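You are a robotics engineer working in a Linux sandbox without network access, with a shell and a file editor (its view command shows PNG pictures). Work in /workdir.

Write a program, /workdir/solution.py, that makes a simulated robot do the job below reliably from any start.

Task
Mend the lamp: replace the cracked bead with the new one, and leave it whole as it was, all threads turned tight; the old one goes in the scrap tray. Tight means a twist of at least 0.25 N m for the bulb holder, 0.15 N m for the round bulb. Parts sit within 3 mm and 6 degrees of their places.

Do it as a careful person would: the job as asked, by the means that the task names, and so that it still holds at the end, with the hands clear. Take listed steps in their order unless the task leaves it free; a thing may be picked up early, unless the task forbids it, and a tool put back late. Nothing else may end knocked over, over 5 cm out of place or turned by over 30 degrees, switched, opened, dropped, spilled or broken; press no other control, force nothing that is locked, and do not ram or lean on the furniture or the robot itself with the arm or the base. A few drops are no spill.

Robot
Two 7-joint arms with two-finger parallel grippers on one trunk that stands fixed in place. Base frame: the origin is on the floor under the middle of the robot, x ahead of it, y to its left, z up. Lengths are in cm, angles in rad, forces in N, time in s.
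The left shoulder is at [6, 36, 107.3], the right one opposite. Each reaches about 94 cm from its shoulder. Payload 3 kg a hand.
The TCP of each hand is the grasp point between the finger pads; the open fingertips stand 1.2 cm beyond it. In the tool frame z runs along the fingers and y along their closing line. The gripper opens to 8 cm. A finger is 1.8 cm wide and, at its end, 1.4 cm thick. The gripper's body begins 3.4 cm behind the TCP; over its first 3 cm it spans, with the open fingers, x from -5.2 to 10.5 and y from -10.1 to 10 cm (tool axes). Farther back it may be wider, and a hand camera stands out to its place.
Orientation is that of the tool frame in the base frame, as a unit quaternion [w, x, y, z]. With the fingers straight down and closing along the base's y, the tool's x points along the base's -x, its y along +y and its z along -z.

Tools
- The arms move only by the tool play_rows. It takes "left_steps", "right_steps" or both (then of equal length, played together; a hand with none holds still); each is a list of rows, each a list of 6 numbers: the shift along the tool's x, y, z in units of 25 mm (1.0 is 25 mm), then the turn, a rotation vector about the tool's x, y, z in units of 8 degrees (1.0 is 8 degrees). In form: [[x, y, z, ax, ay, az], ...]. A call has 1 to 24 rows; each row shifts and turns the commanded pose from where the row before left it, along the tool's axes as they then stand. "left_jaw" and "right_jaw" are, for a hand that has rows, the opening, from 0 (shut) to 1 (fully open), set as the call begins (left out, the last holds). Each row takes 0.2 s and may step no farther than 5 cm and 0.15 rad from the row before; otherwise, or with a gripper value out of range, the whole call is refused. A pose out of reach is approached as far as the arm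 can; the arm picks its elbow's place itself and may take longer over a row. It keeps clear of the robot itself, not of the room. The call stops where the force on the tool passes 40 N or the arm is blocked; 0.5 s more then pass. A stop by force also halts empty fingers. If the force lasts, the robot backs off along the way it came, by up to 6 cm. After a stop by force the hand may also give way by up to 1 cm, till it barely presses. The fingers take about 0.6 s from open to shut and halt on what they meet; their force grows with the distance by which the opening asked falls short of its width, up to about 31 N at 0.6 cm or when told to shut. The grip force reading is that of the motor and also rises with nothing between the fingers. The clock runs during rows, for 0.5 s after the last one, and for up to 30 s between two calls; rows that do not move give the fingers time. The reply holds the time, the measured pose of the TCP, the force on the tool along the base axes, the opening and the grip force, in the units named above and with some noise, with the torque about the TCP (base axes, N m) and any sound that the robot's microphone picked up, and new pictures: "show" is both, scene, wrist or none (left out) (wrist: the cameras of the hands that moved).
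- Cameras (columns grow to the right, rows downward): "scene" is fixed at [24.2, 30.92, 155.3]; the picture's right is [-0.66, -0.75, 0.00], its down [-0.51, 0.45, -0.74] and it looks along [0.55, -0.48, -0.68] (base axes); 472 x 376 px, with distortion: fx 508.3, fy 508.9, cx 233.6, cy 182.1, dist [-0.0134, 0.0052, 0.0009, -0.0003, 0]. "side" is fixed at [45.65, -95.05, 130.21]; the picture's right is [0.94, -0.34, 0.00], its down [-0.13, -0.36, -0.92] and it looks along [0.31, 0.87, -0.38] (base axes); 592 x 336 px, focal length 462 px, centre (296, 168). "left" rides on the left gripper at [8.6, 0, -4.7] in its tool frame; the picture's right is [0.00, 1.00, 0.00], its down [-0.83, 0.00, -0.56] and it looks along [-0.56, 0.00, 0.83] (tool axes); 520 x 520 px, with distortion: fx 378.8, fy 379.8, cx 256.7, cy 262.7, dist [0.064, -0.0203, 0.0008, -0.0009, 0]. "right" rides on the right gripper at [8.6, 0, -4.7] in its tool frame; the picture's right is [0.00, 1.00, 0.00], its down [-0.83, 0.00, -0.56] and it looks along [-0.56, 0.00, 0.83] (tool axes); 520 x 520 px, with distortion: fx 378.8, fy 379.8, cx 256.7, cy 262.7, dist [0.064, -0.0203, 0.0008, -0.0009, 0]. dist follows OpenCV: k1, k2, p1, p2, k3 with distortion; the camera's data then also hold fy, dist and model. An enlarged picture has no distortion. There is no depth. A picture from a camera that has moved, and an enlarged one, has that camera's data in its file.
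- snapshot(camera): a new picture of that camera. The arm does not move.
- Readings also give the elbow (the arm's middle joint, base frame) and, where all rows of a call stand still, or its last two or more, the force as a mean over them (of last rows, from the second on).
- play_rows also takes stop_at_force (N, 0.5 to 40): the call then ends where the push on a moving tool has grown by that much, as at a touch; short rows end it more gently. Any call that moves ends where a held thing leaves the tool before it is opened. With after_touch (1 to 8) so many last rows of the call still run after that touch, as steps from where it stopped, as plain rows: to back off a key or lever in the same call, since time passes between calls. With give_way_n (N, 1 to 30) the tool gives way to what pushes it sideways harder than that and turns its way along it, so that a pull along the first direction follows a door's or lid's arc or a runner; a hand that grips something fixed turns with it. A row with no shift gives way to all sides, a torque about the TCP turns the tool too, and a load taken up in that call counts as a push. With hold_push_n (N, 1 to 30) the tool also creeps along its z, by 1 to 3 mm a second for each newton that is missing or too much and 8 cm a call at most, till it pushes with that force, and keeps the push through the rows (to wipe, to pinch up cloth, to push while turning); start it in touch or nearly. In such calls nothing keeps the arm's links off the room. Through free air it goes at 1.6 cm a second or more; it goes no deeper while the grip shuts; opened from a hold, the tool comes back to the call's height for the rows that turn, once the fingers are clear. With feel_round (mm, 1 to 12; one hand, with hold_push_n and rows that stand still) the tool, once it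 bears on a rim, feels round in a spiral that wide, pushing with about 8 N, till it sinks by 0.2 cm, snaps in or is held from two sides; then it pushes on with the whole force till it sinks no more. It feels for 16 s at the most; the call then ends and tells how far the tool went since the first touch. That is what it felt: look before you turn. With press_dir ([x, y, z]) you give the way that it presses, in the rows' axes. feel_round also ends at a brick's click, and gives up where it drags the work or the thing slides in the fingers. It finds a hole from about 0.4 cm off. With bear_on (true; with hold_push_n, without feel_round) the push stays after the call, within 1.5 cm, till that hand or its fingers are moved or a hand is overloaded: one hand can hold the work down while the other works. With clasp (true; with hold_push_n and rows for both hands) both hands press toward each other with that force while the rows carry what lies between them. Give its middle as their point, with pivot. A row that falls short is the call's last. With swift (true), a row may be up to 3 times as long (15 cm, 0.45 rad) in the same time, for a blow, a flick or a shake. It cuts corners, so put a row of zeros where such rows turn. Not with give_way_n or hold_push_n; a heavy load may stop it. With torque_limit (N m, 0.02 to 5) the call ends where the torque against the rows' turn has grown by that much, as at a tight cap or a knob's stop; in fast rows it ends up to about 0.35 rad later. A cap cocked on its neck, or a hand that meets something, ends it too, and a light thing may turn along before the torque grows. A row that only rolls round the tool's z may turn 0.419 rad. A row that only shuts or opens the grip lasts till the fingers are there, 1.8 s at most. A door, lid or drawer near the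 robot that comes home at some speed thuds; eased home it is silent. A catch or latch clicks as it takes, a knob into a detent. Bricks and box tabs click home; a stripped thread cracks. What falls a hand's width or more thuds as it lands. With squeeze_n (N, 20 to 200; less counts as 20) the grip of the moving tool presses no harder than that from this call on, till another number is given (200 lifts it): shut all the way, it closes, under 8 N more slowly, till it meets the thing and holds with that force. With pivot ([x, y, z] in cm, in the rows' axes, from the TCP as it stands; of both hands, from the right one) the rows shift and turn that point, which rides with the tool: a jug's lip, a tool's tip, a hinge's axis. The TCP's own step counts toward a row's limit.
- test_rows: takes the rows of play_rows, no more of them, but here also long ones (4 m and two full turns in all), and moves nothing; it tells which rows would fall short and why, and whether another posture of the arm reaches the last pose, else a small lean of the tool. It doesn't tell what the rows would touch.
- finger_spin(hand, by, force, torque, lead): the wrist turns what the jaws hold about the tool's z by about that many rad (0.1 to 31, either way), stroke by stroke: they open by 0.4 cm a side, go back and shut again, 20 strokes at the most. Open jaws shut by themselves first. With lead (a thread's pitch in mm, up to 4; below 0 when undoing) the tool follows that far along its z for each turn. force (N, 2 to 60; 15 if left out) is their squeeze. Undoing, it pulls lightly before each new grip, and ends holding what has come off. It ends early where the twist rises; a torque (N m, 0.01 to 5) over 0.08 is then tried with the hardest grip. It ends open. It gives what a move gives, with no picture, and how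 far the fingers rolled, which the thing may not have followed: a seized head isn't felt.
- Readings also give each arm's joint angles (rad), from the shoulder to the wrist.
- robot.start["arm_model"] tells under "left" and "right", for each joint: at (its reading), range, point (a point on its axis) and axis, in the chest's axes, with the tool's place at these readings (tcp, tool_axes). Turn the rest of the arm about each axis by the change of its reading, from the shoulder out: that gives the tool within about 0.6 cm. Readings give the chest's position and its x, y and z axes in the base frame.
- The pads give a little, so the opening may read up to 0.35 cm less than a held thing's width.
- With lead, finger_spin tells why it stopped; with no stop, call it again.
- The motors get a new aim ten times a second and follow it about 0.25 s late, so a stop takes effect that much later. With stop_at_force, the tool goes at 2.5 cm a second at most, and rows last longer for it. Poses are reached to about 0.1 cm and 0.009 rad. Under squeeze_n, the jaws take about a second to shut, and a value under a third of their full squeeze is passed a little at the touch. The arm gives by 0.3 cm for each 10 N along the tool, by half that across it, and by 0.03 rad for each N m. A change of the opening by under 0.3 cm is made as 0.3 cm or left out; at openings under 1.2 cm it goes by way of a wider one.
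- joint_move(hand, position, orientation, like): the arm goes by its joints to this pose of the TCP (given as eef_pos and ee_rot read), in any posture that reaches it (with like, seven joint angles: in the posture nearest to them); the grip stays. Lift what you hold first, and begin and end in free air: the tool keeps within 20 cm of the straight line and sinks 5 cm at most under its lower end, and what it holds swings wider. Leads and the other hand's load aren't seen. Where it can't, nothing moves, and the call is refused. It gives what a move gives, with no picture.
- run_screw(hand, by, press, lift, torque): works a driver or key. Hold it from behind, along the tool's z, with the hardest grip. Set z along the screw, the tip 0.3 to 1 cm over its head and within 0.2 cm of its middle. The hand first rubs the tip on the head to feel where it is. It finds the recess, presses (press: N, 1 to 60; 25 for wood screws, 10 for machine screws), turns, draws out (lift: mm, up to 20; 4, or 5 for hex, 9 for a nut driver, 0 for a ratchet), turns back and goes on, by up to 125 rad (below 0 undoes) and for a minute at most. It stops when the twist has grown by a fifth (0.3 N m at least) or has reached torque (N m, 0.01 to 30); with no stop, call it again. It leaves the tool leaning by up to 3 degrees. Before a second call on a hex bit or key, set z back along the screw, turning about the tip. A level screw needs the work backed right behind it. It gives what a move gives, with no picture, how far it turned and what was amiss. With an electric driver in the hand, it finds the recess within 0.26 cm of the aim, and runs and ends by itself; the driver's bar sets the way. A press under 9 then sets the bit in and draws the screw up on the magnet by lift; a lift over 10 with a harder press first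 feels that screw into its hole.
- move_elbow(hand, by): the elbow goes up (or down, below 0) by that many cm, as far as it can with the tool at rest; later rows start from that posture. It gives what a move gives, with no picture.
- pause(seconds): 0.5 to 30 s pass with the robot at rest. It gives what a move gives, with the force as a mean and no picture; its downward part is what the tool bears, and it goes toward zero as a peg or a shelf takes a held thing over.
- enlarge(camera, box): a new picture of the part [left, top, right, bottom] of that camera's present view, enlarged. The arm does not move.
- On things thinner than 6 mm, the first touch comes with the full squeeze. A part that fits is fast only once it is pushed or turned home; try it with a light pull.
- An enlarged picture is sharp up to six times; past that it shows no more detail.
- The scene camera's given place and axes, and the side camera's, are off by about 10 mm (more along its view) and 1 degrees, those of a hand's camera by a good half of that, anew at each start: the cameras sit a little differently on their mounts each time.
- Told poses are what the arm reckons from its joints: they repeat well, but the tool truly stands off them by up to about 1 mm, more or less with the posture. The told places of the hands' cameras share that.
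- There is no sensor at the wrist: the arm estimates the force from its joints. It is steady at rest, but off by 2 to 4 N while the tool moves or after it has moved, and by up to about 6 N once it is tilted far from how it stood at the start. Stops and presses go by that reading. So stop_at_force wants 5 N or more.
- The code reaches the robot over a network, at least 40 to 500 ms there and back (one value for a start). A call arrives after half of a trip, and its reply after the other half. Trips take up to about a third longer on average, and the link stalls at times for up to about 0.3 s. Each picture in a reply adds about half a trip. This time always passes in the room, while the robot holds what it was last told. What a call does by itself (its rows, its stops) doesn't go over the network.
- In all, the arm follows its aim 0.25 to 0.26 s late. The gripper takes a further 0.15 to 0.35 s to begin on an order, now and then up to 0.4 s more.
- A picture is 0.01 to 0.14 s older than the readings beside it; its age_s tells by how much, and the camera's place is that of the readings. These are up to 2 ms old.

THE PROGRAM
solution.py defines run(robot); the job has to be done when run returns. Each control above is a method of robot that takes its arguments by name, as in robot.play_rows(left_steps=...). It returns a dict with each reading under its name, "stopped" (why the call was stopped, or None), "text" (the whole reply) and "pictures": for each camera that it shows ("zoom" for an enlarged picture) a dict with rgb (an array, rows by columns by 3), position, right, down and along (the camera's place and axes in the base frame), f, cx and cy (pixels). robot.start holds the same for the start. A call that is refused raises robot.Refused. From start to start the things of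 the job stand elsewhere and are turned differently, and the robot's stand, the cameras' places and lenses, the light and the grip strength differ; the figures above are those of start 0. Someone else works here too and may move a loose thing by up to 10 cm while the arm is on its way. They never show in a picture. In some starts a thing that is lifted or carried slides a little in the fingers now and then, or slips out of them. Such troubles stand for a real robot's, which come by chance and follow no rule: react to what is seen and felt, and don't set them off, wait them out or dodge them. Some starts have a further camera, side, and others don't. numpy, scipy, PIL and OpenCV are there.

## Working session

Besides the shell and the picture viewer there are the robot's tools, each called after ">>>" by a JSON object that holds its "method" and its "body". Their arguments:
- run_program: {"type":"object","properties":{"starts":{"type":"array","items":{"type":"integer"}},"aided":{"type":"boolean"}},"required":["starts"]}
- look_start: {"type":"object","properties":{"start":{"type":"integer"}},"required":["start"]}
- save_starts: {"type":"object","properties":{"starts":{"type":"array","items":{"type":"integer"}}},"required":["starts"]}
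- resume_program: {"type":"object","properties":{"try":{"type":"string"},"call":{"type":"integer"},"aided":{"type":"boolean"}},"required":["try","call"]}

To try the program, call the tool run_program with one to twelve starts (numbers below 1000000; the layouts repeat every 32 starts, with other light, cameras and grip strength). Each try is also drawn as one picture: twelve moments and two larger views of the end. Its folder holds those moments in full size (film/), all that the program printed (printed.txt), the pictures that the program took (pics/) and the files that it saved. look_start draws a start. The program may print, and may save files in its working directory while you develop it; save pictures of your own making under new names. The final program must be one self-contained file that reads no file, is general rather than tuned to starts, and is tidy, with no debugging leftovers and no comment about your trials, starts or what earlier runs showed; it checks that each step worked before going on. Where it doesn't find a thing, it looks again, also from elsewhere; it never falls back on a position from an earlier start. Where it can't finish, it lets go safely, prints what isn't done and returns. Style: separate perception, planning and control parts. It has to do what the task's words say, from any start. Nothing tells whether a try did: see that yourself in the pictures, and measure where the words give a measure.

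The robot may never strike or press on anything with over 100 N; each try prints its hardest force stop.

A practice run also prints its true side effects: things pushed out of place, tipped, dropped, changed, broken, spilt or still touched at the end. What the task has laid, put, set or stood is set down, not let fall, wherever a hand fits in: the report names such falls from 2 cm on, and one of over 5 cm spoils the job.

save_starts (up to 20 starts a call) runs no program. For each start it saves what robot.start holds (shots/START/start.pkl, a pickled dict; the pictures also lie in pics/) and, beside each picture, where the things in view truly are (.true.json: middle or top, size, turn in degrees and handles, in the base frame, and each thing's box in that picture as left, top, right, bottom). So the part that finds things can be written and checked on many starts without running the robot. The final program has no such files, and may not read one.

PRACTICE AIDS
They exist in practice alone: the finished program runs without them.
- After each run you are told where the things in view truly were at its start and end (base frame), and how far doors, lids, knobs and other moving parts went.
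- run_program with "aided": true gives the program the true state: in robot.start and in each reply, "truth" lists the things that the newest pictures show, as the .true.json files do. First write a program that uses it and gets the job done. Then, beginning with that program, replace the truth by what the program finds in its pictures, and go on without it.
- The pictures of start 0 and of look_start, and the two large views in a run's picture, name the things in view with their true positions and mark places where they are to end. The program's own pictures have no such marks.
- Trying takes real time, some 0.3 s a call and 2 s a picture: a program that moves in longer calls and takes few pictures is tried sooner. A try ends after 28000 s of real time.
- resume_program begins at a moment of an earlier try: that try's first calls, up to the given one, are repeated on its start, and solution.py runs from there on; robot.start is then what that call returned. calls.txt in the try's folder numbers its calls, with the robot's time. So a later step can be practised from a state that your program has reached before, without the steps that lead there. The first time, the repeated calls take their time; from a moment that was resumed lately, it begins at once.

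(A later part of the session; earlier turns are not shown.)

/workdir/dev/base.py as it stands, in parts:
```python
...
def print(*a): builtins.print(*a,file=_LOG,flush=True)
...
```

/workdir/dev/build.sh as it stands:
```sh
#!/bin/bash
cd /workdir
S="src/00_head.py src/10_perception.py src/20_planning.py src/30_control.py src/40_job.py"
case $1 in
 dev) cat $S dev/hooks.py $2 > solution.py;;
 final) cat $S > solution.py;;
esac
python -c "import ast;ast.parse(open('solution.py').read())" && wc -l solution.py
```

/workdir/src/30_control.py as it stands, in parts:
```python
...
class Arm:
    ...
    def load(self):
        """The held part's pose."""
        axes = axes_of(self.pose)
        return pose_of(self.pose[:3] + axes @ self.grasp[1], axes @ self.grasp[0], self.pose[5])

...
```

View /tmp/bead2028.png

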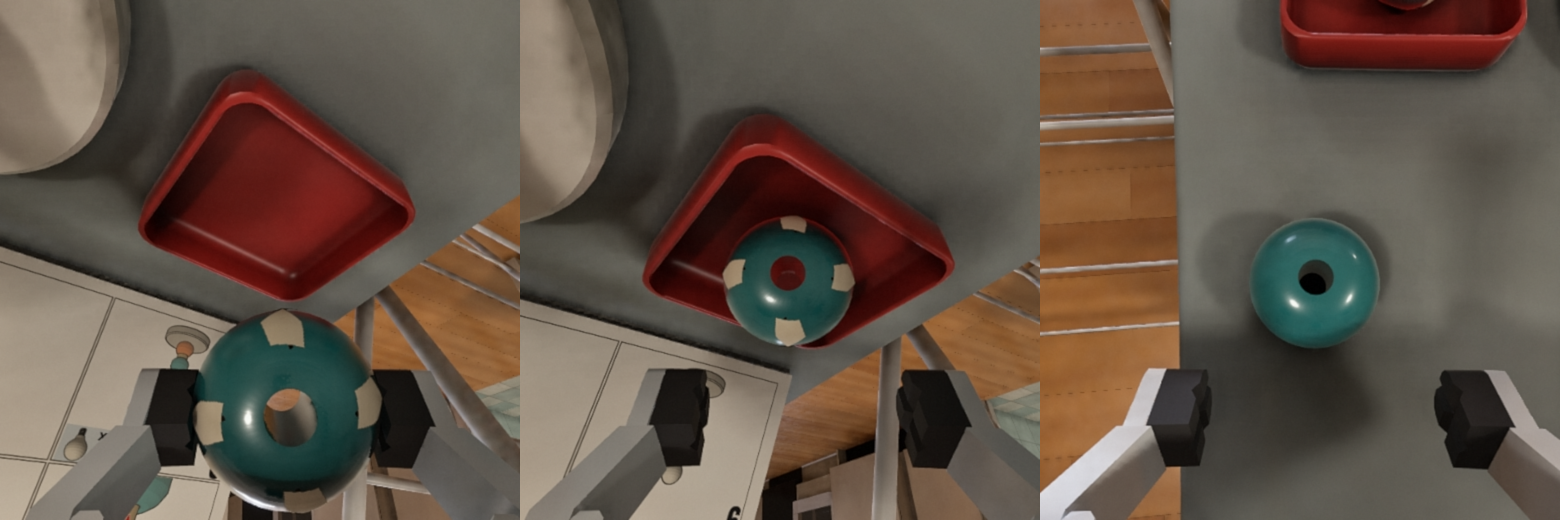

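>>> {"method": "run_program", "body": {"starts": [2039,2040,2041,2042,2043,2044,2045,2046,2047,2048], "aided": false}}

```text
start 2039: the program ran to its end; ended at 885 s after 448 calls; force stops 0; side effects: none; picture: runs/041_start2039/film.png
truly, at the start (base frame, cm): marble lamp foot middle [73.6, -22.8, 80.5], turned -91.0 degrees; orange bead middle [73.4, -22.8, 77.9], turned -91.0 degrees; brass ring middle [73.4, -22.8, 80.1], turned -91.0 degrees; new bead middle [62.7, -6.8, 75.7], turned 136.0 degrees; brass ring middle [73.4, -22.8, 84.5], turned -91.0 degrees; black collar middle [73.4, -22.8, 85.6], turned -91.0 degrees; green enamel shade middle [73.4, -22.8, 89.1], turned -91.0 degrees; bulb holder middle [73.4, -22.8, 87.9], turned -91.0 degrees; round bulb middle [73.4, -22.8, 91.5], turned -91.0 degrees; cracked bead middle [73.4, -22.8, 82.3], turned -91.0 degrees; scrap top [79.6, -6.8, 74.4], turned -122.0 degrees; drying tea towel middle [63.9, 34.8, 118.6], its own corners [[64.4, 23.9, 106.8], [64.6, 45.9, 108.5], [63.3, 44.8, 107.4], [63.7, 22.9, 109.3]], 6% lying open; drying tea towel middle [72.0, 34.1, 95.2], its own corners [[73.3, 21.8, 85.4], [73.2, 44.2, 85.2], [71.4, 45.7, 84.1], [71.3, 23.3, 83.9]], 5% lying open; scrap tray middle [79.6, -6.8, 75.1], turned -122.0 degrees
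truly, at the end (base frame, cm): marble lamp foot middle [73.8, -23.4, 80.5], turned -88.0 degrees; orange bead middle [73.6, -23.4, 77.9], turned -88.0 degrees; brass ring middle [73.6, -23.5, 80.1], turned -88.0 degrees; new bead middle [73.6, -23.4, 82.3], turned 118.0 degrees; brass ring middle [73.6, -23.5, 84.5], turned -90.0 degrees; black collar middle [73.6, -23.5, 85.6], turned -93.0 degrees; green enamel shade middle [73.6, -23.4, 89.1], turned 161.0 degrees; bulb holder middle [73.6, -23.4, 87.9], turned 170.0 degrees; round bulb middle [73.6, -23.4, 91.5], turned 170.0 degrees; cracked bead middle [80.1, -7.8, 76.1], turned -86.0 degrees; scrap top [79.6, -6.8, 74.4], turned -122.0 degrees; drying tea towel middle [63.9, 34.8, 118.6], its own corners [[64.4, 23.9, 106.8], [64.6, 45.9, 108.5], [63.3, 44.8, 107.4], [63.7, 22.9, 109.3]], 6% lying open; drying tea towel middle [72.0, 34.1, 95.2], its own corners [[73.3, 21.8, 85.4], [73.2, 44.2, 85.2], [71.4, 45.7, 84.1], [71.3, 23.3, 83.9]], 5% lying open
The lamp is mended, tight to 0.48 N m, and the cracked bead is in the scrap tray.

start 2040: the program ran to its end; ended at 866 s after 492 calls; force stops 0; side effects: none; picture: runs/041_start2040/film.png
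truly, at the start (base frame, cm): marble lamp foot middle [67.3, -9.8, 80.5], turned -102.0 degrees; orange bead middle [67.1, -9.8, 77.9], turned -102.0 degrees; brass ring middle [67.1, -9.8, 80.1], turned -102.0 degrees; new bead middle [86.1, 5.0, 75.7], turned 174.0 degrees; brass ring middle [67.1, -9.8, 84.5], turned -102.0 degrees; black collar middle [67.1, -9.8, 85.6], turned -102.0 degrees; green enamel shade middle [67.1, -9.8, 89.1], turned -102.0 degrees; bulb holder middle [67.1, -9.8, 87.9], turned -102.0 degrees; round bulb middle [67.1, -9.8, 91.5], turned -102.0 degrees; cracked bead middle [67.1, -9.8, 82.3], turned -102.0 degrees; scrap top [69.4, 9.6, 74.4], turned 4.0 degrees; drying tea towel middle [63.9, 49.8, 118.6], its own corners [[64.4, 38.9, 106.8], [64.6, 60.9, 108.5], [63.3, 59.8, 107.4], [63.7, 37.9, 109.3]], 6% lying open; scrap tray middle [69.4, 9.6, 75.1], turned 4.0 degrees
truly, at the end (base frame, cm): marble lamp foot middle [67.3, -10.1, 80.5], turned -101.0 degrees; orange bead middle [67.1, -10.0, 77.9], turned -101.0 degrees; brass ring middle [67.1, -10.0, 80.1], turned -101.0 degrees; new bead middle [67.2, -10.0, 82.3], turned 103.0 degrees; brass ring middle [67.2, -10.0, 84.5], turned -96.0 degrees; black collar middle [67.2, -10.0, 85.6], turned -93.0 degrees; green enamel shade middle [67.2, -10.1, 89.1], turned 145.0 degrees; bulb holder middle [67.1, -10.0, 87.9], turned 152.0 degrees; round bulb middle [67.1, -10.0, 91.5], turned 152.0 degrees; cracked bead middle [70.3, 10.6, 76.1], turned -135.0 degrees; scrap top [69.4, 9.6, 74.4], turned 4.0 degrees; drying tea towel middle [63.9, 49.8, 118.6], its own corners [[64.4, 38.9, 106.8], [64.6, 60.9, 108.5], [63.3, 59.8, 107.4], [63.7, 37.9, 109.3]], 6% lying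 open; drying tea towel middle [72.0, 49.1, 95.2], its own corners [[73.3, 36.8, 85.4], [73.2, 59.2, 85.2], [71.4, 60.7, 84.1], [71.3, 38.3, 83.9]], 5% lying open
Trouble with taking the ring off: the ring slipped out of the fingers.
The lamp is mended, tight to 0.59 N m, and the cracked bead is in the scrap tray.

start 2041: the program ran to its end; ended at 844 s after 483 calls; force stops 0; side effects: none; picture: runs/041_start2041/film.png
truly, at the start (base frame, cm): marble lamp foot middle [62.8, 4.2, 80.5], turned -115.0 degrees; orange bead middle [62.7, 4.3, 77.9], turned -115.0 degrees; brass ring middle [62.7, 4.3, 80.1], turned -115.0 degrees; new bead middle [79.8, 12.2, 75.7], turned -67.0 degrees; brass ring middle [62.7, 4.3, 84.5], turned -115.0 degrees; black collar middle [62.7, 4.3, 85.6], turned -115.0 degrees; green enamel shade middle [62.7, 4.3, 89.1], turned -115.0 degrees; bulb holder middle [62.7, 4.3, 87.9], turned -115.0 degrees; round bulb middle [62.7, 4.3, 91.5], turned -115.0 degrees; cracked bead middle [62.7, 4.3, 82.3], turned -115.0 degrees; scrap top [86.3, -1.9, 74.4], turned -79.0 degrees; drying tea towel middle [63.9, 54.8, 118.6], its own corners [[64.4, 43.9, 106.8], [64.6, 65.9, 108.5], [63.3, 64.8, 107.4], [63.7, 42.9, 109.3]], 6% lying open; drying tea towel middle [72.0, 54.1, 95.2], its own corners [[73.3, 41.8, 85.4], [73.2, 64.2, 85.2], [71.4, 65.7, 84.1], [71.3, 43.3, 83.9]], 5% lying open
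truly, at the end (base frame, cm): marble lamp foot middle [62.7, 4.6, 80.5], turned -114.0 degrees; orange bead middle [62.5, 4.7, 77.9], turned -114.0 degrees; brass ring middle [62.5, 4.8, 80.1], turned -114.0 degrees; new bead middle [62.6, 4.7, 82.3], turned -81.0 degrees; brass ring middle [62.5, 4.7, 84.5], turned -108.0 degrees; black collar middle [62.5, 4.7, 85.6], turned -111.0 degrees; green enamel shade middle [62.5, 4.8, 89.1], turned 128.0 degrees; bulb holder middle [62.5, 4.7, 87.9], turned 136.0 degrees; round bulb middle [62.5, 4.7, 91.5], turned 136.0 degrees; cracked bead middle [85.7, -1.7, 76.1], turned 80.0 degrees; scrap top [86.3, -1.9, 74.4], turned -79.0 degrees; drying tea towel middle [63.9, 54.8, 118.6], its own corners [[64.4, 43.9, 106.8], [64.6, 65.9, 108.5], [63.3, 64.8, 107.4], [63.7, 42.9, 109.3]], 6% lying open; drying tea towel middle [72.0, 54.1, 95.2], its own corners [[73.3, 41.8, 85.4], [73.2, 64.2, 85.2], [71.4, 65.7, 84.1], [71.3, 43.3, 83.9]], 5% lying open
The lamp is mended, tight to 0.56 N m, and the cracked bead is in the scrap tray.

start 2042: the program ran to its end; ended at 793 s after 470 calls; force stops 0; side effects: none; picture: runs/041_start2042/film.png
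truly, at the start (base frame, cm): marble lamp foot middle [67.8, -3.0, 80.5], turned -105.0 degrees; orange bead middle [67.6, -2.9, 77.9], turned -105.0 degrees; brass ring middle [67.6, -2.9, 80.1], turned -105.0 degrees; new bead middle [69.3, 14.8, 75.7], turned 113.0 degrees; brass ring middle [67.6, -2.9, 84.5], turned -105.0 degrees; black collar middle [67.6, -2.9, 85.6], turned -105.0 degrees; green enamel shade middle [67.6, -2.9, 89.1], turned -105.0 degrees; bulb holder middle [67.6, -2.9, 87.9], turned -105.0 degrees; round bulb middle [67.6, -2.9, 91.5], turned -105.0 degrees; cracked bead middle [67.6, -2.9, 82.3], turned -105.0 degrees; scrap top [83.3, 10.0, 74.4], turned -56.0 degrees; drying tea towel middle [63.9, 54.8, 118.6], its own corners [[64.4, 43.9, 106.8], [64.6, 65.9, 108.5], [63.3, 64.8, 107.4], [63.7, 42.9, 109.3]], 6% lying open; drying tea towel middle [72.0, 54.1, 95.2], its own corners [[73.3, 41.8, 85.4], [73.2, 64.2, 85.2], [71.4, 65.7, 84.1], [71.3, 43.3, 83.9]], 5% lying open
truly, at the end (base frame, cm): marble lamp foot middle [67.9, -3.0, 80.5], turned -105.0 degrees; orange bead middle [67.7, -2.9, 77.9], turned -105.0 degrees; brass ring middle [67.7, -2.9, 80.1], turned -106.0 degrees; new bead middle [67.7, -2.9, 82.3], turned 102.0 degrees; brass ring middle [67.7, -2.9, 84.5], turned -112.0 degrees; black collar middle [67.7, -2.9, 85.6], turned -108.0 degrees; green enamel shade middle [67.7, -2.9, 89.1], turned 145.0 degrees; bulb holder middle [67.7, -2.9, 87.9], turned 153.0 degrees; round bulb middle [67.7, -2.9, 91.5], turned 153.0 degrees; cracked bead middle [83.8, 10.0, 76.1], turned 89.0 degrees; scrap top [83.3, 10.0, 74.4], turned -56.0 degrees; drying tea towel middle [63.9, 54.8, 118.6], its own corners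 [[64.4, 43.9, 106.8], [64.6, 65.9, 108.5], [63.3, 64.8, 107.4], [63.7, 42.9, 109.3]], 6% lying open; drying tea towel middle [72.0, 54.1, 95.2], its own corners [[73.3, 41.8, 85.4], [73.2, 64.2, 85.2], [71.4, 65.7, 84.1], [71.3, 43.3, 83.9]], 5% lying open
The lamp is mended, tight to 0.53 N m, and the cracked bead is in the scrap tray.

start 2043: the program ran to its end; ended at 823 s after 482 calls; force stops 0; side effects: none; picture: runs/041_start2043/film.png
truly, at the start (base frame, cm): marble lamp foot middle [69.6, 2.0, 80.5], turned -84.0 degrees; orange bead middle [69.4, 1.9, 77.9], turned -84.0 degrees; brass ring middle [69.4, 1.9, 80.1], turned -84.0 degrees; new bead middle [89.5, 11.1, 75.7], turned -5.0 degrees; brass ring middle [69.4, 1.9, 84.5], turned -84.0 degrees; black collar middle [69.4, 1.9, 85.6], turned -84.0 degrees; green enamel shade middle [69.4, 1.9, 89.1], turned -84.0 degrees; bulb holder middle [69.4, 1.9, 87.9], turned -84.0 degrees; round bulb middle [69.4, 1.9, 91.5], turned -84.0 degrees; cracked bead middle [69.4, 1.9, 82.3], turned -84.0 degrees; scrap top [85.6, 0.6, 74.4], turned -100.0 degrees; drying tea towel middle [68.9, 49.8, 118.6], its own corners [[69.4, 38.9, 106.8], [69.6, 60.9, 108.5], [68.3, 59.8, 107.4], [68.7, 37.9, 109.3]], 6% lying open; drying tea towel middle [77.0, 49.1, 95.2], its own corners [[78.3, 36.8, 85.4], [78.2, 59.2, 85.2], [76.4, 60.7, 84.1], [76.3, 38.3, 83.9]], 5% lying open
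truly, at the end (base frame, cm): marble lamp foot middle [69.4, 2.3, 80.5], turned -86.0 degrees; orange bead middle [69.2, 2.3, 77.9], turned -86.0 degrees; brass ring middle [69.2, 2.3, 80.1], turned -87.0 degrees; new bead middle [69.2, 2.3, 82.3], turned 17.0 degrees; brass ring middle [69.2, 2.3, 84.5], turned -81.0 degrees; black collar middle [69.2, 2.3, 85.6], turned -85.0 degrees; green enamel shade middle [69.2, 2.4, 89.1], turned 155.0 degrees; bulb holder middle [69.2, 2.3, 87.9], turned 163.0 degrees; round bulb middle [69.2, 2.3, 91.5], turned 163.0 degrees; cracked bead middle [83.8, 0.1, 76.1], turned -177.0 degrees; scrap top [85.2, 0.6, 74.4], turned -98.0 degrees; drying tea towel middle [68.9, 49.8, 118.6], its own corners [[69.4, 38.9, 106.8], [69.6, 60.9, 108.5], [68.3, 59.8, 107.4], [68.7, 37.9, 109.3]], 6% lying open; drying tea towel middle [77.0, 49.1, 95.2], its own corners [[78.3, 36.8, 85.4], [78.2, 59.2, 85.2], [76.4, 60.7, 84.1], [76.3, 38.3, 83.9]], 5% lying open
The lamp is mended, tight to 0.65 N m, and the cracked bead is in the scrap tray.

start 2044: the program ran to its end; ended at 834 s after 484 calls; force stops 0; side effects: none; picture: runs/041_start2044/film.png
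truly, at the start (base frame, cm): marble lamp foot middle [66.5, -16.8, 80.5], turned -84.0 degrees; orange bead middle [66.3, -16.8, 77.9], turned -84.0 degrees; brass ring middle [66.3, -16.8, 80.1], turned -84.0 degrees; new bead middle [74.2, -2.6, 75.7], turned 128.0 degrees; brass ring middle [66.3, -16.8, 84.5], turned -84.0 degrees; black collar middle [66.3, -16.8, 85.6], turned -84.0 degrees; green enamel shade middle [66.3, -16.8, 89.1], turned -84.0 degrees; bulb holder middle [66.3, -16.8, 87.9], turned -84.0 degrees; round bulb middle [66.3, -16.8, 91.5], turned -84.0 degrees; cracked bead middle [66.3, -16.8, 82.3], turned -84.0 degrees; scrap top [81.1, -13.2, 74.4], turned -89.0 degrees; drying tea towel middle [63.9, 39.8, 118.6], its own corners [[64.4, 28.9, 106.8], [64.6, 50.9, 108.5], [63.3, 49.8, 107.4], [63.7, 27.9, 109.3]], 6% lying open; drying tea towel middle [72.0, 39.1, 95.2], its own corners [[73.3, 26.8, 85.4], [73.2, 49.2, 85.2], [71.4, 50.7, 84.1], [71.3, 28.3, 83.9]], 5% lying open
truly, at the end (base frame, cm): marble lamp foot middle [66.5, -17.0, 80.5], turned -83.0 degrees; orange bead middle [66.3, -17.0, 77.9], turned -83.0 degrees; brass ring middle [66.2, -17.0, 80.1], turned -83.0 degrees; new bead middle [66.3, -17.0, 82.3], turned 90.0 degrees; brass ring middle [66.3, -17.0, 84.5], turned -84.0 degrees; black collar middle [66.2, -17.0, 85.6], turned -87.0 degrees; green enamel shade middle [66.3, -17.0, 89.1], turned 165.0 degrees; bulb holder middle [66.3, -17.0, 87.9], turned 171.0 degrees; round bulb middle [66.3, -17.0, 91.5], turned 171.0 degrees; cracked bead middle [82.0, -12.4, 76.1], turned -9.0 degrees; scrap top [81.1, -13.2, 74.4], turned -89.0 degrees; drying tea towel middle [63.9, 39.8, 118.6], its own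 corners [[64.4, 28.9, 106.8], [64.6, 50.9, 108.5], [63.3, 49.8, 107.4], [63.7, 27.9, 109.3]], 6% lying open; drying tea towel middle [72.0, 39.1, 95.2], its own corners [[73.3, 26.8, 85.4], [73.2, 49.2, 85.2], [71.4, 50.7, 84.1], [71.3, 28.3, 83.9]], 5% lying open
Trouble with putting the new bead on: the new bead did not go down to its seat.
The lamp is mended, tight to 0.59 N m, and the cracked bead is in the scrap tray.

start 2045: the program ran to its end; ended at 710 s after 423 calls; force stops 0; side effects: none; picture: runs/041_start2045/film.png
truly, at the start (base frame, cm): marble lamp foot middle [69.6, -18.2, 80.5], turned -92.0 degrees; orange bead middle [69.4, -18.2, 77.9], turned -92.0 degrees; brass ring middle [69.4, -18.2, 80.1], turned -92.0 degrees; new bead middle [64.5, -2.7, 75.7], turned -162.0 degrees; brass ring middle [69.4, -18.2, 84.5], turned -92.0 degrees; black collar middle [69.4, -18.2, 85.6], turned -92.0 degrees; green enamel shade middle [69.4, -18.2, 89.1], turned -92.0 degrees; bulb holder middle [69.4, -18.2, 87.9], turned -92.0 degrees; round bulb middle [69.4, -18.2, 91.5], turned -92.0 degrees; cracked bead middle [69.4, -18.2, 82.3], turned -92.0 degrees; scrap top [77.9, -4.9, 74.4], turned 0.0 degrees; drying tea towel middle [63.9, 39.8, 118.6], its own corners [[64.4, 28.9, 106.8], [64.6, 50.9, 108.5], [63.3, 49.8, 107.4], [63.7, 27.9, 109.3]], 6% lying open
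truly, at the end (base frame, cm): marble lamp foot middle [69.5, -19.0, 80.5], turned -92.0 degrees; orange bead middle [69.3, -19.0, 77.9], turned -92.0 degrees; brass ring middle [69.3, -19.0, 80.1], turned -92.0 degrees; new bead middle [69.3, -19.0, 82.3], turned 79.0 degrees; brass ring middle [69.3, -19.0, 84.5], turned -95.0 degrees; black collar middle [69.3, -19.0, 85.6], turned -96.0 degrees; green enamel shade middle [69.3, -19.0, 89.1], turned 156.0 degrees; bulb holder middle [69.3, -19.0, 87.9], turned 162.0 degrees; round bulb middle [69.3, -19.0, 91.5], turned 162.0 degrees; cracked bead middle [78.9, -6.1, 76.1], turned -104.0 degrees; scrap top [77.9, -4.9, 74.4], turned 0.0 degrees; drying tea towel middle [63.9, 39.8, 118.6], its own corners [[64.4, 28.9, 106.8], [64.6, 50.9, 108.5], [63.3, 49.8, 107.4], [63.7, 27.9, 109.3]], 6% lying open; drying tea towel middle [72.0, 39.1, 95.2], its own corners [[73.3, 26.8, 85.4], [73.2, 49.2, 85.2], [71.4, 50.7, 84.1], [71.3, 28.3, 83.9]], 5% lying open
The lamp is mended, tight to 0.64 N m, and the cracked bead is in the scrap tray.

start 2046: the program ran to its end; ended at 801 s after 438 calls; force stops 0; side effects: none; picture: runs/041_start2046/film.png
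truly, at the start (base frame, cm): marble lamp foot middle [69.0, -8.1, 80.5], turned -106.0 degrees; orange bead middle [68.8, -8.0, 77.9], turned -106.0 degrees; brass ring middle [68.8, -8.0, 80.1], turned -106.0 degrees; new bead middle [64.9, 4.9, 75.7], turned -178.0 degrees; brass ring middle [68.8, -8.0, 84.5], turned -106.0 degrees; black collar middle [68.8, -8.0, 85.6], turned -106.0 degrees; green enamel shade middle [68.8, -8.0, 89.1], turned -106.0 degrees; bulb holder middle [68.8, -8.0, 87.9], turned -106.0 degrees; round bulb middle [68.8, -8.0, 91.5], turned -106.0 degrees; cracked bead middle [68.8, -8.0, 82.3], turned -106.0 degrees; scrap top [83.1, -1.9, 74.4], turned -86.0 degrees; drying tea towel middle [63.9, 44.8, 118.6], its own corners [[64.4, 33.9, 106.8], [64.6, 55.9, 108.5], [63.3, 54.8, 107.4], [63.7, 32.9, 109.3]], 6% lying open; drying tea towel middle [72.0, 44.1, 95.2], its own corners [[73.3, 31.8, 85.4], [73.2, 54.2, 85.2], [71.4, 55.7, 84.1], [71.3, 33.3, 83.9]], 5% lying open
truly, at the end (base frame, cm): marble lamp foot middle [69.2, -8.1, 80.5], turned -107.0 degrees; orange bead middle [69.0, -8.1, 77.9], turned -107.0 degrees; brass ring middle [69.0, -8.1, 80.1], turned -108.0 degrees; new bead middle [69.0, -8.0, 82.3], turned 111.0 degrees; brass ring middle [69.1, -8.0, 84.5], turned -117.0 degrees; black collar middle [69.0, -8.0, 85.6], turned -124.0 degrees; green enamel shade middle [69.1, -8.1, 89.1], turned 147.0 degrees; bulb holder middle [69.0, -8.1, 87.9], turned 152.0 degrees; round bulb middle [69.0, -8.1, 91.5], turned 152.0 degrees; cracked bead middle [81.9, -1.6, 76.1], turned 88.0 degrees; scrap top [83.1, -1.9, 74.4], turned -86.0 degrees; drying tea towel middle [63.9, 44.8, 118.6], its own corners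 [[64.4, 33.9, 106.8], [64.6, 55.9, 108.5], [63.3, 54.8, 107.4], [63.7, 32.9, 109.3]], 6% lying open; drying tea towel middle [72.0, 44.1, 95.2], its own corners [[73.3, 31.8, 85.4], [73.2, 54.2, 85.2], [71.4, 55.7, 84.1], [71.3, 33.3, 83.9]], 5% lying open
The lamp is mended, tight to 0.63 N m, and the cracked bead is in the scrap tray.

start 2047: the program ran to its end; ended at 833 s after 496 calls; force stops 0; side effects: none; picture: runs/041_start2047/film.png
truly, at the start (base frame, cm): marble lamp foot middle [69.0, 1.7, 80.5], turned -82.0 degrees; orange bead middle [68.8, 1.7, 77.9], turned -82.0 degrees; brass ring middle [68.8, 1.7, 80.1], turned -82.0 degrees; new bead middle [86.9, -2.7, 75.7], turned 156.0 degrees; brass ring middle [68.8, 1.7, 84.5], turned -82.0 degrees; black collar middle [68.8, 1.7, 85.6], turned -82.0 degrees; green enamel shade middle [68.8, 1.7, 89.1], turned -82.0 degrees; bulb holder middle [68.8, 1.7, 87.9], turned -82.0 degrees; round bulb middle [68.8, 1.7, 91.5], turned -82.0 degrees; cracked bead middle [68.8, 1.7, 82.3], turned -82.0 degrees; scrap top [89.9, 14.5, 74.4], turned -86.0 degrees; drying tea towel middle [68.9, 54.8, 118.6], its own corners [[69.4, 43.9, 106.8], [69.6, 65.9, 108.5], [68.3, 64.8, 107.4], [68.7, 42.9, 109.3]], 6% lying open; drying tea towel middle [77.0, 54.1, 95.2], its own corners [[78.3, 41.8, 85.4], [78.2, 64.2, 85.2], [76.4, 65.7, 84.1], [76.3, 43.3, 83.9]], 5% lying open
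truly, at the end (base frame, cm): marble lamp foot middle [69.7, 2.5, 80.5], turned -89.0 degrees; orange bead middle [69.5, 2.5, 77.9], turned -89.0 degrees; brass ring middle [69.5, 2.5, 80.1], turned -89.0 degrees; new bead middle [69.5, 2.5, 82.3], turned -114.0 degrees; brass ring middle [69.5, 2.5, 84.5], turned -86.0 degrees; black collar middle [69.5, 2.5, 85.6], turned -90.0 degrees; green enamel shade middle [69.5, 2.4, 89.1], turned 167.0 degrees; bulb holder middle [69.5, 2.5, 87.9], turned 171.0 degrees; round bulb middle [69.5, 2.5, 91.5], turned 171.0 degrees; cracked bead middle [91.6, 14.8, 76.1], turned 174.0 degrees; scrap top [90.0, 14.5, 74.4], turned -86.0 degrees; drying tea towel middle [68.9, 54.8, 118.6], its own corners [[69.4, 43.9, 106.8], [69.6, 65.9, 108.5], [68.3, 64.8, 107.4], [68.7, 42.9, 109.3]], 6% lying open
The lamp is mended, tight to 0.69 N m, and the cracked bead is in the scrap tray.

start 2048: the program ran to its end; ended at 734 s after 430 calls; force stops 0; side effects: none; picture: runs/041_start2048/film.png
truly, at the start (base frame, cm): marble lamp foot middle [70.8, -19.7, 80.5], turned -109.0 degrees; orange bead middle [70.6, -19.6, 77.9], turned -109.0 degrees; brass ring middle [70.6, -19.6, 80.1], turned -109.0 degrees; new bead middle [71.9, 0.8, 75.7], turned 101.0 degrees; brass ring middle [70.6, -19.6, 84.5], turned -109.0 degrees; black collar middle [70.6, -19.6, 85.6], turned -109.0 degrees; green enamel shade middle [70.6, -19.6, 89.1], turned -109.0 degrees; bulb holder middle [70.6, -19.6, 87.9], turned -109.0 degrees; round bulb middle [70.6, -19.6, 91.5], turned -109.0 degrees; cracked bead middle [70.6, -19.6, 82.3], turned -109.0 degrees; scrap top [86.3, -7.6, 74.4], turned -60.0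 degrees; drying tea towel middle [68.9, 39.8, 118.6], its own corners [[69.4, 28.9, 106.8], [69.6, 50.9, 108.5], [68.3, 49.8, 107.4], [68.7, 27.9, 109.3]], 6% lying open
truly, at the end (base frame, cm): marble lamp foot middle [70.1, -19.9, 80.5], turned -113.0 degrees; orange bead middle [69.9, -19.8, 77.9], turned -113.0 degrees; brass ring middle [69.9, -19.8, 80.1], turned -114.0 degrees; new bead middle [70.0, -19.7, 82.3], turned -17.0 degrees; brass ring middle [70.0, -19.8, 84.5], turned -113.0 degrees; black collar middle [70.0, -19.8, 85.6], turned -116.0 degrees; green enamel shade middle [69.9, -19.9, 89.1], turned 141.0 degrees; bulb holder middle [69.9, -19.8, 87.9], turned 144.0 degrees; round bulb middle [69.9, -19.8, 91.5], turned 144.0 degrees; cracked bead middle [85.4, -7.9, 76.1], turned 99.0 degrees; scrap top [86.3, -7.6, 74.4], turned -60.0 degrees; drying tea towel middle [68.9, 39.8, 118.6], its own corners [[69.4, 28.9, 106.8], [69.6, 50.9, 108.5], [68.3, 49.8, 107.4], [68.7, 27.9, 109.3]], 6% lying open
The lamp is mended, tight to 0.56 N m, and the cracked bead is in the scrap tray.
```

```bash
cd /workdir; head -3 runs/041_start2044/calls.txt | cut -c1-200; ls runs/041_start2044/pics | grep png | tr '\n' ' ' | sed 's/_right.png//g'; echo; sed -n 235,290p runs/041_start2044/calls.txt | cut -c1-130
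```

```text
1 3.6 s play_rows
2 4.7 s play_rows
3 5.6 s play_rows
000_left.png 000 000_scene.png 000_side.png 003 006 009 011 014 017 020 023 025 030 039 056 071 086 099 112 126 140 152 156 163 166 175 177 184 186 195 197 204 207 215 219 225 228 235 237 277 287 289 298 300 310 312 320 323 332 334 343 345 353 356 364 366 377 379 386 399 409 421 433 445 456 467 510 522 534 
235 436.7 s play_rows
236 437.8 s play_rows
237 438.9 s play_rows
238 441.1 s play_rows
239 444.6 s play_rows
240 447.1 s play_rows
241 449.6 s play_rows
242 452.2 s play_rows
243 453.5 s play_rows
244 454.6 s play_rows
245 455.5 s play_rows
246 459.1 s play_rows
247 460.0 s play_rows
248 461.1 s play_rows
249 463.8 s play_rows
250 465.9 s play_rows
251 466.9 s play_rows
252 468.0 s play_rows
253 469.8 s play_rows
254 471.3 s play_rows
255 472.2 s play_rows
256 477.6 s play_rows
257 478.5 s play_rows
258 479.9 s play_rows
259 481.1 s play_rows
260 482.2 s play_rows
261 487.1 s play_rows
262 490.0 s play_rows
263 492.9 s play_rows
264 494.3 s play_rows
265 495.4 s play_rows
266 496.3 s play_rows
267 501.3 s play_rows
268 502.2 s play_rows
269 503.3 s play_rows
270 506.1 s play_rows
271 508.4 s play_rows
272 509.3 s play_rows
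273 510.4 s play_rows
274 512.2 s play_rows
275 513.7 s play_rows
276 514.7 s play_rows
277 519.0 s play_rows
278 519.9 s play_rows
279 521.3 s play_rows
280 522.4 s play_rows
281 523.5 s play_rows
282 528.4 s play_rows
283 529.7 s play_rows
284 533.6 s play_rows
285 535.4 s play_rows
286 536.5 s play_rows
287 537.4 s play_rows
288 542.6 s play_rows
289 543.5 s play_rows
290 544.8 s play_rows
```

```bash
cd /workdir; python - <<'E'
from PIL import Image
import json
ns=(235,237,277,287)
W=Image.new('RGB',(1440,360))
for k,n in enumerate(ns):
    W.paste(Image.open(f'runs/041_start2044/pics/{n}_right.png').resize((360,360)),(360*k,0))
    j=json.load(open(f'runs/041_start2044/pics/{n}_right.json')); print(n,{a:j[a] for a in j if a in('position','time','along')})
W.save('/tmp/b2044.png')
E
```

```text
235 {'position': [68.41, -9.32, 82.58], 'along': [0.3667, 0.4256, -0.8273]}
237 {'position': [58.14, -19.84, 99.96], 'along': [0.5319, 0.1741, -0.8287]}
277 {'position': [71.8, -28.36, 85.86], 'along': [0.3065, -0.4676, -0.8291]}
287 {'position': [71.71, -28.49, 86.17], 'along': [0.3132, -0.4589, -0.8316]}
```

View /tmp/b2044.png

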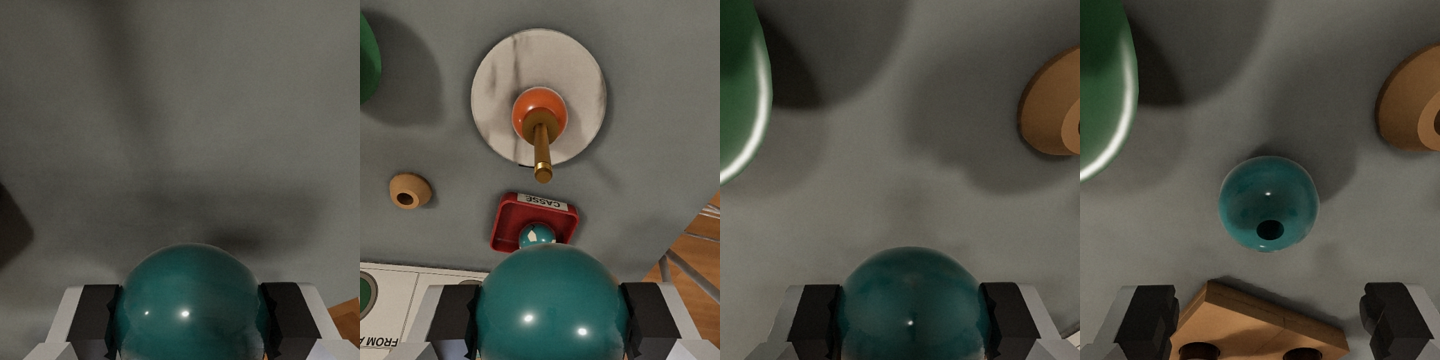

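```bash
cd /workdir; dev/build.sh dev
```

```text
1862 solution.py
```

>>> {"method": "run_program", "body": {"starts": [2044], "aided": true}}

```text
start 2044: the program ran to its end; ended at 714 s after 414 calls; force stops 0; side effects: none; picture: runs/042_start2044/film.png
truly, at the start (base frame, cm): marble lamp foot middle [66.5, -16.8, 80.5], turned -84.0 degrees; orange bead middle [66.3, -16.8, 77.9], turned -84.0 degrees; brass ring middle [66.3, -16.8, 80.1], turned -84.0 degrees; new bead middle [74.2, -2.6, 75.7], turned 128.0 degrees; brass ring middle [66.3, -16.8, 84.5], turned -84.0 degrees; black collar middle [66.3, -16.8, 85.6], turned -84.0 degrees; green enamel shade middle [66.3, -16.8, 89.1], turned -84.0 degrees; bulb holder middle [66.3, -16.8, 87.9], turned -84.0 degrees; round bulb middle [66.3, -16.8, 91.5], turned -84.0 degrees; cracked bead middle [66.3, -16.8, 82.3], turned -84.0 degrees; scrap top [81.1, -13.2, 74.4], turned -89.0 degrees; drying tea towel middle [63.9, 39.8, 118.6], its own corners [[64.4, 28.9, 106.8], [64.6, 50.9, 108.5], [63.3, 49.8, 107.4], [63.7, 27.9, 109.3]], 6% lying open; drying tea towel middle [72.0, 39.1, 95.2], its own corners [[73.3, 26.8, 85.4], [73.2, 49.2, 85.2], [71.4, 50.7, 84.1], [71.3, 28.3, 83.9]], 5% lying open
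truly, at the end (base frame, cm): marble lamp foot middle [66.7, -17.1, 80.5], turned -83.0 degrees; orange bead middle [66.5, -17.1, 77.9], turned -83.0 degrees; brass ring middle [66.4, -17.1, 80.1], turned -83.0 degrees; new bead middle [66.5, -17.2, 82.3], turned 84.0 degrees; brass ring middle [66.5, -17.2, 84.5], turned -84.0 degrees; black collar middle [66.5, -17.2, 85.6], turned -86.0 degrees; green enamel shade middle [66.5, -17.2, 89.1], turned 171.0 degrees; bulb holder middle [66.5, -17.1, 87.9], turned 178.0 degrees; round bulb middle [66.5, -17.1, 91.5], turned 178.0 degrees; cracked bead middle [82.7, -11.9, 76.1], turned -145.0 degrees; scrap top [81.1, -13.2, 74.4], turned -89.0 degrees; drying tea towel middle [63.9, 39.8, 118.6], its own corners [[64.4, 28.9, 106.8], [64.6, 50.9, 108.5], [63.3, 49.8, 107.4], [63.7, 27.9, 109.3]], 6% lying open; drying tea towel middle [72.0, 39.1, 95.2], its own corners [[73.3, 26.8, 85.4], [73.2, 49.2, 85.2], [71.4, 50.7, 84.1], [71.3, 28.3, 83.9]], 5% lying open
The lamp is mended, tight to 0.52 N m, and the cracked bead is in the scrap tray.
```

```bash
cd /workdir; dev/build.sh final; cmp solution.py bak/final_v2.py && cmp solution.py runs/041_start2048/solution.py && echo "identical to the tested file"
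```

```text
1770 solution.py
identical to the tested file
```

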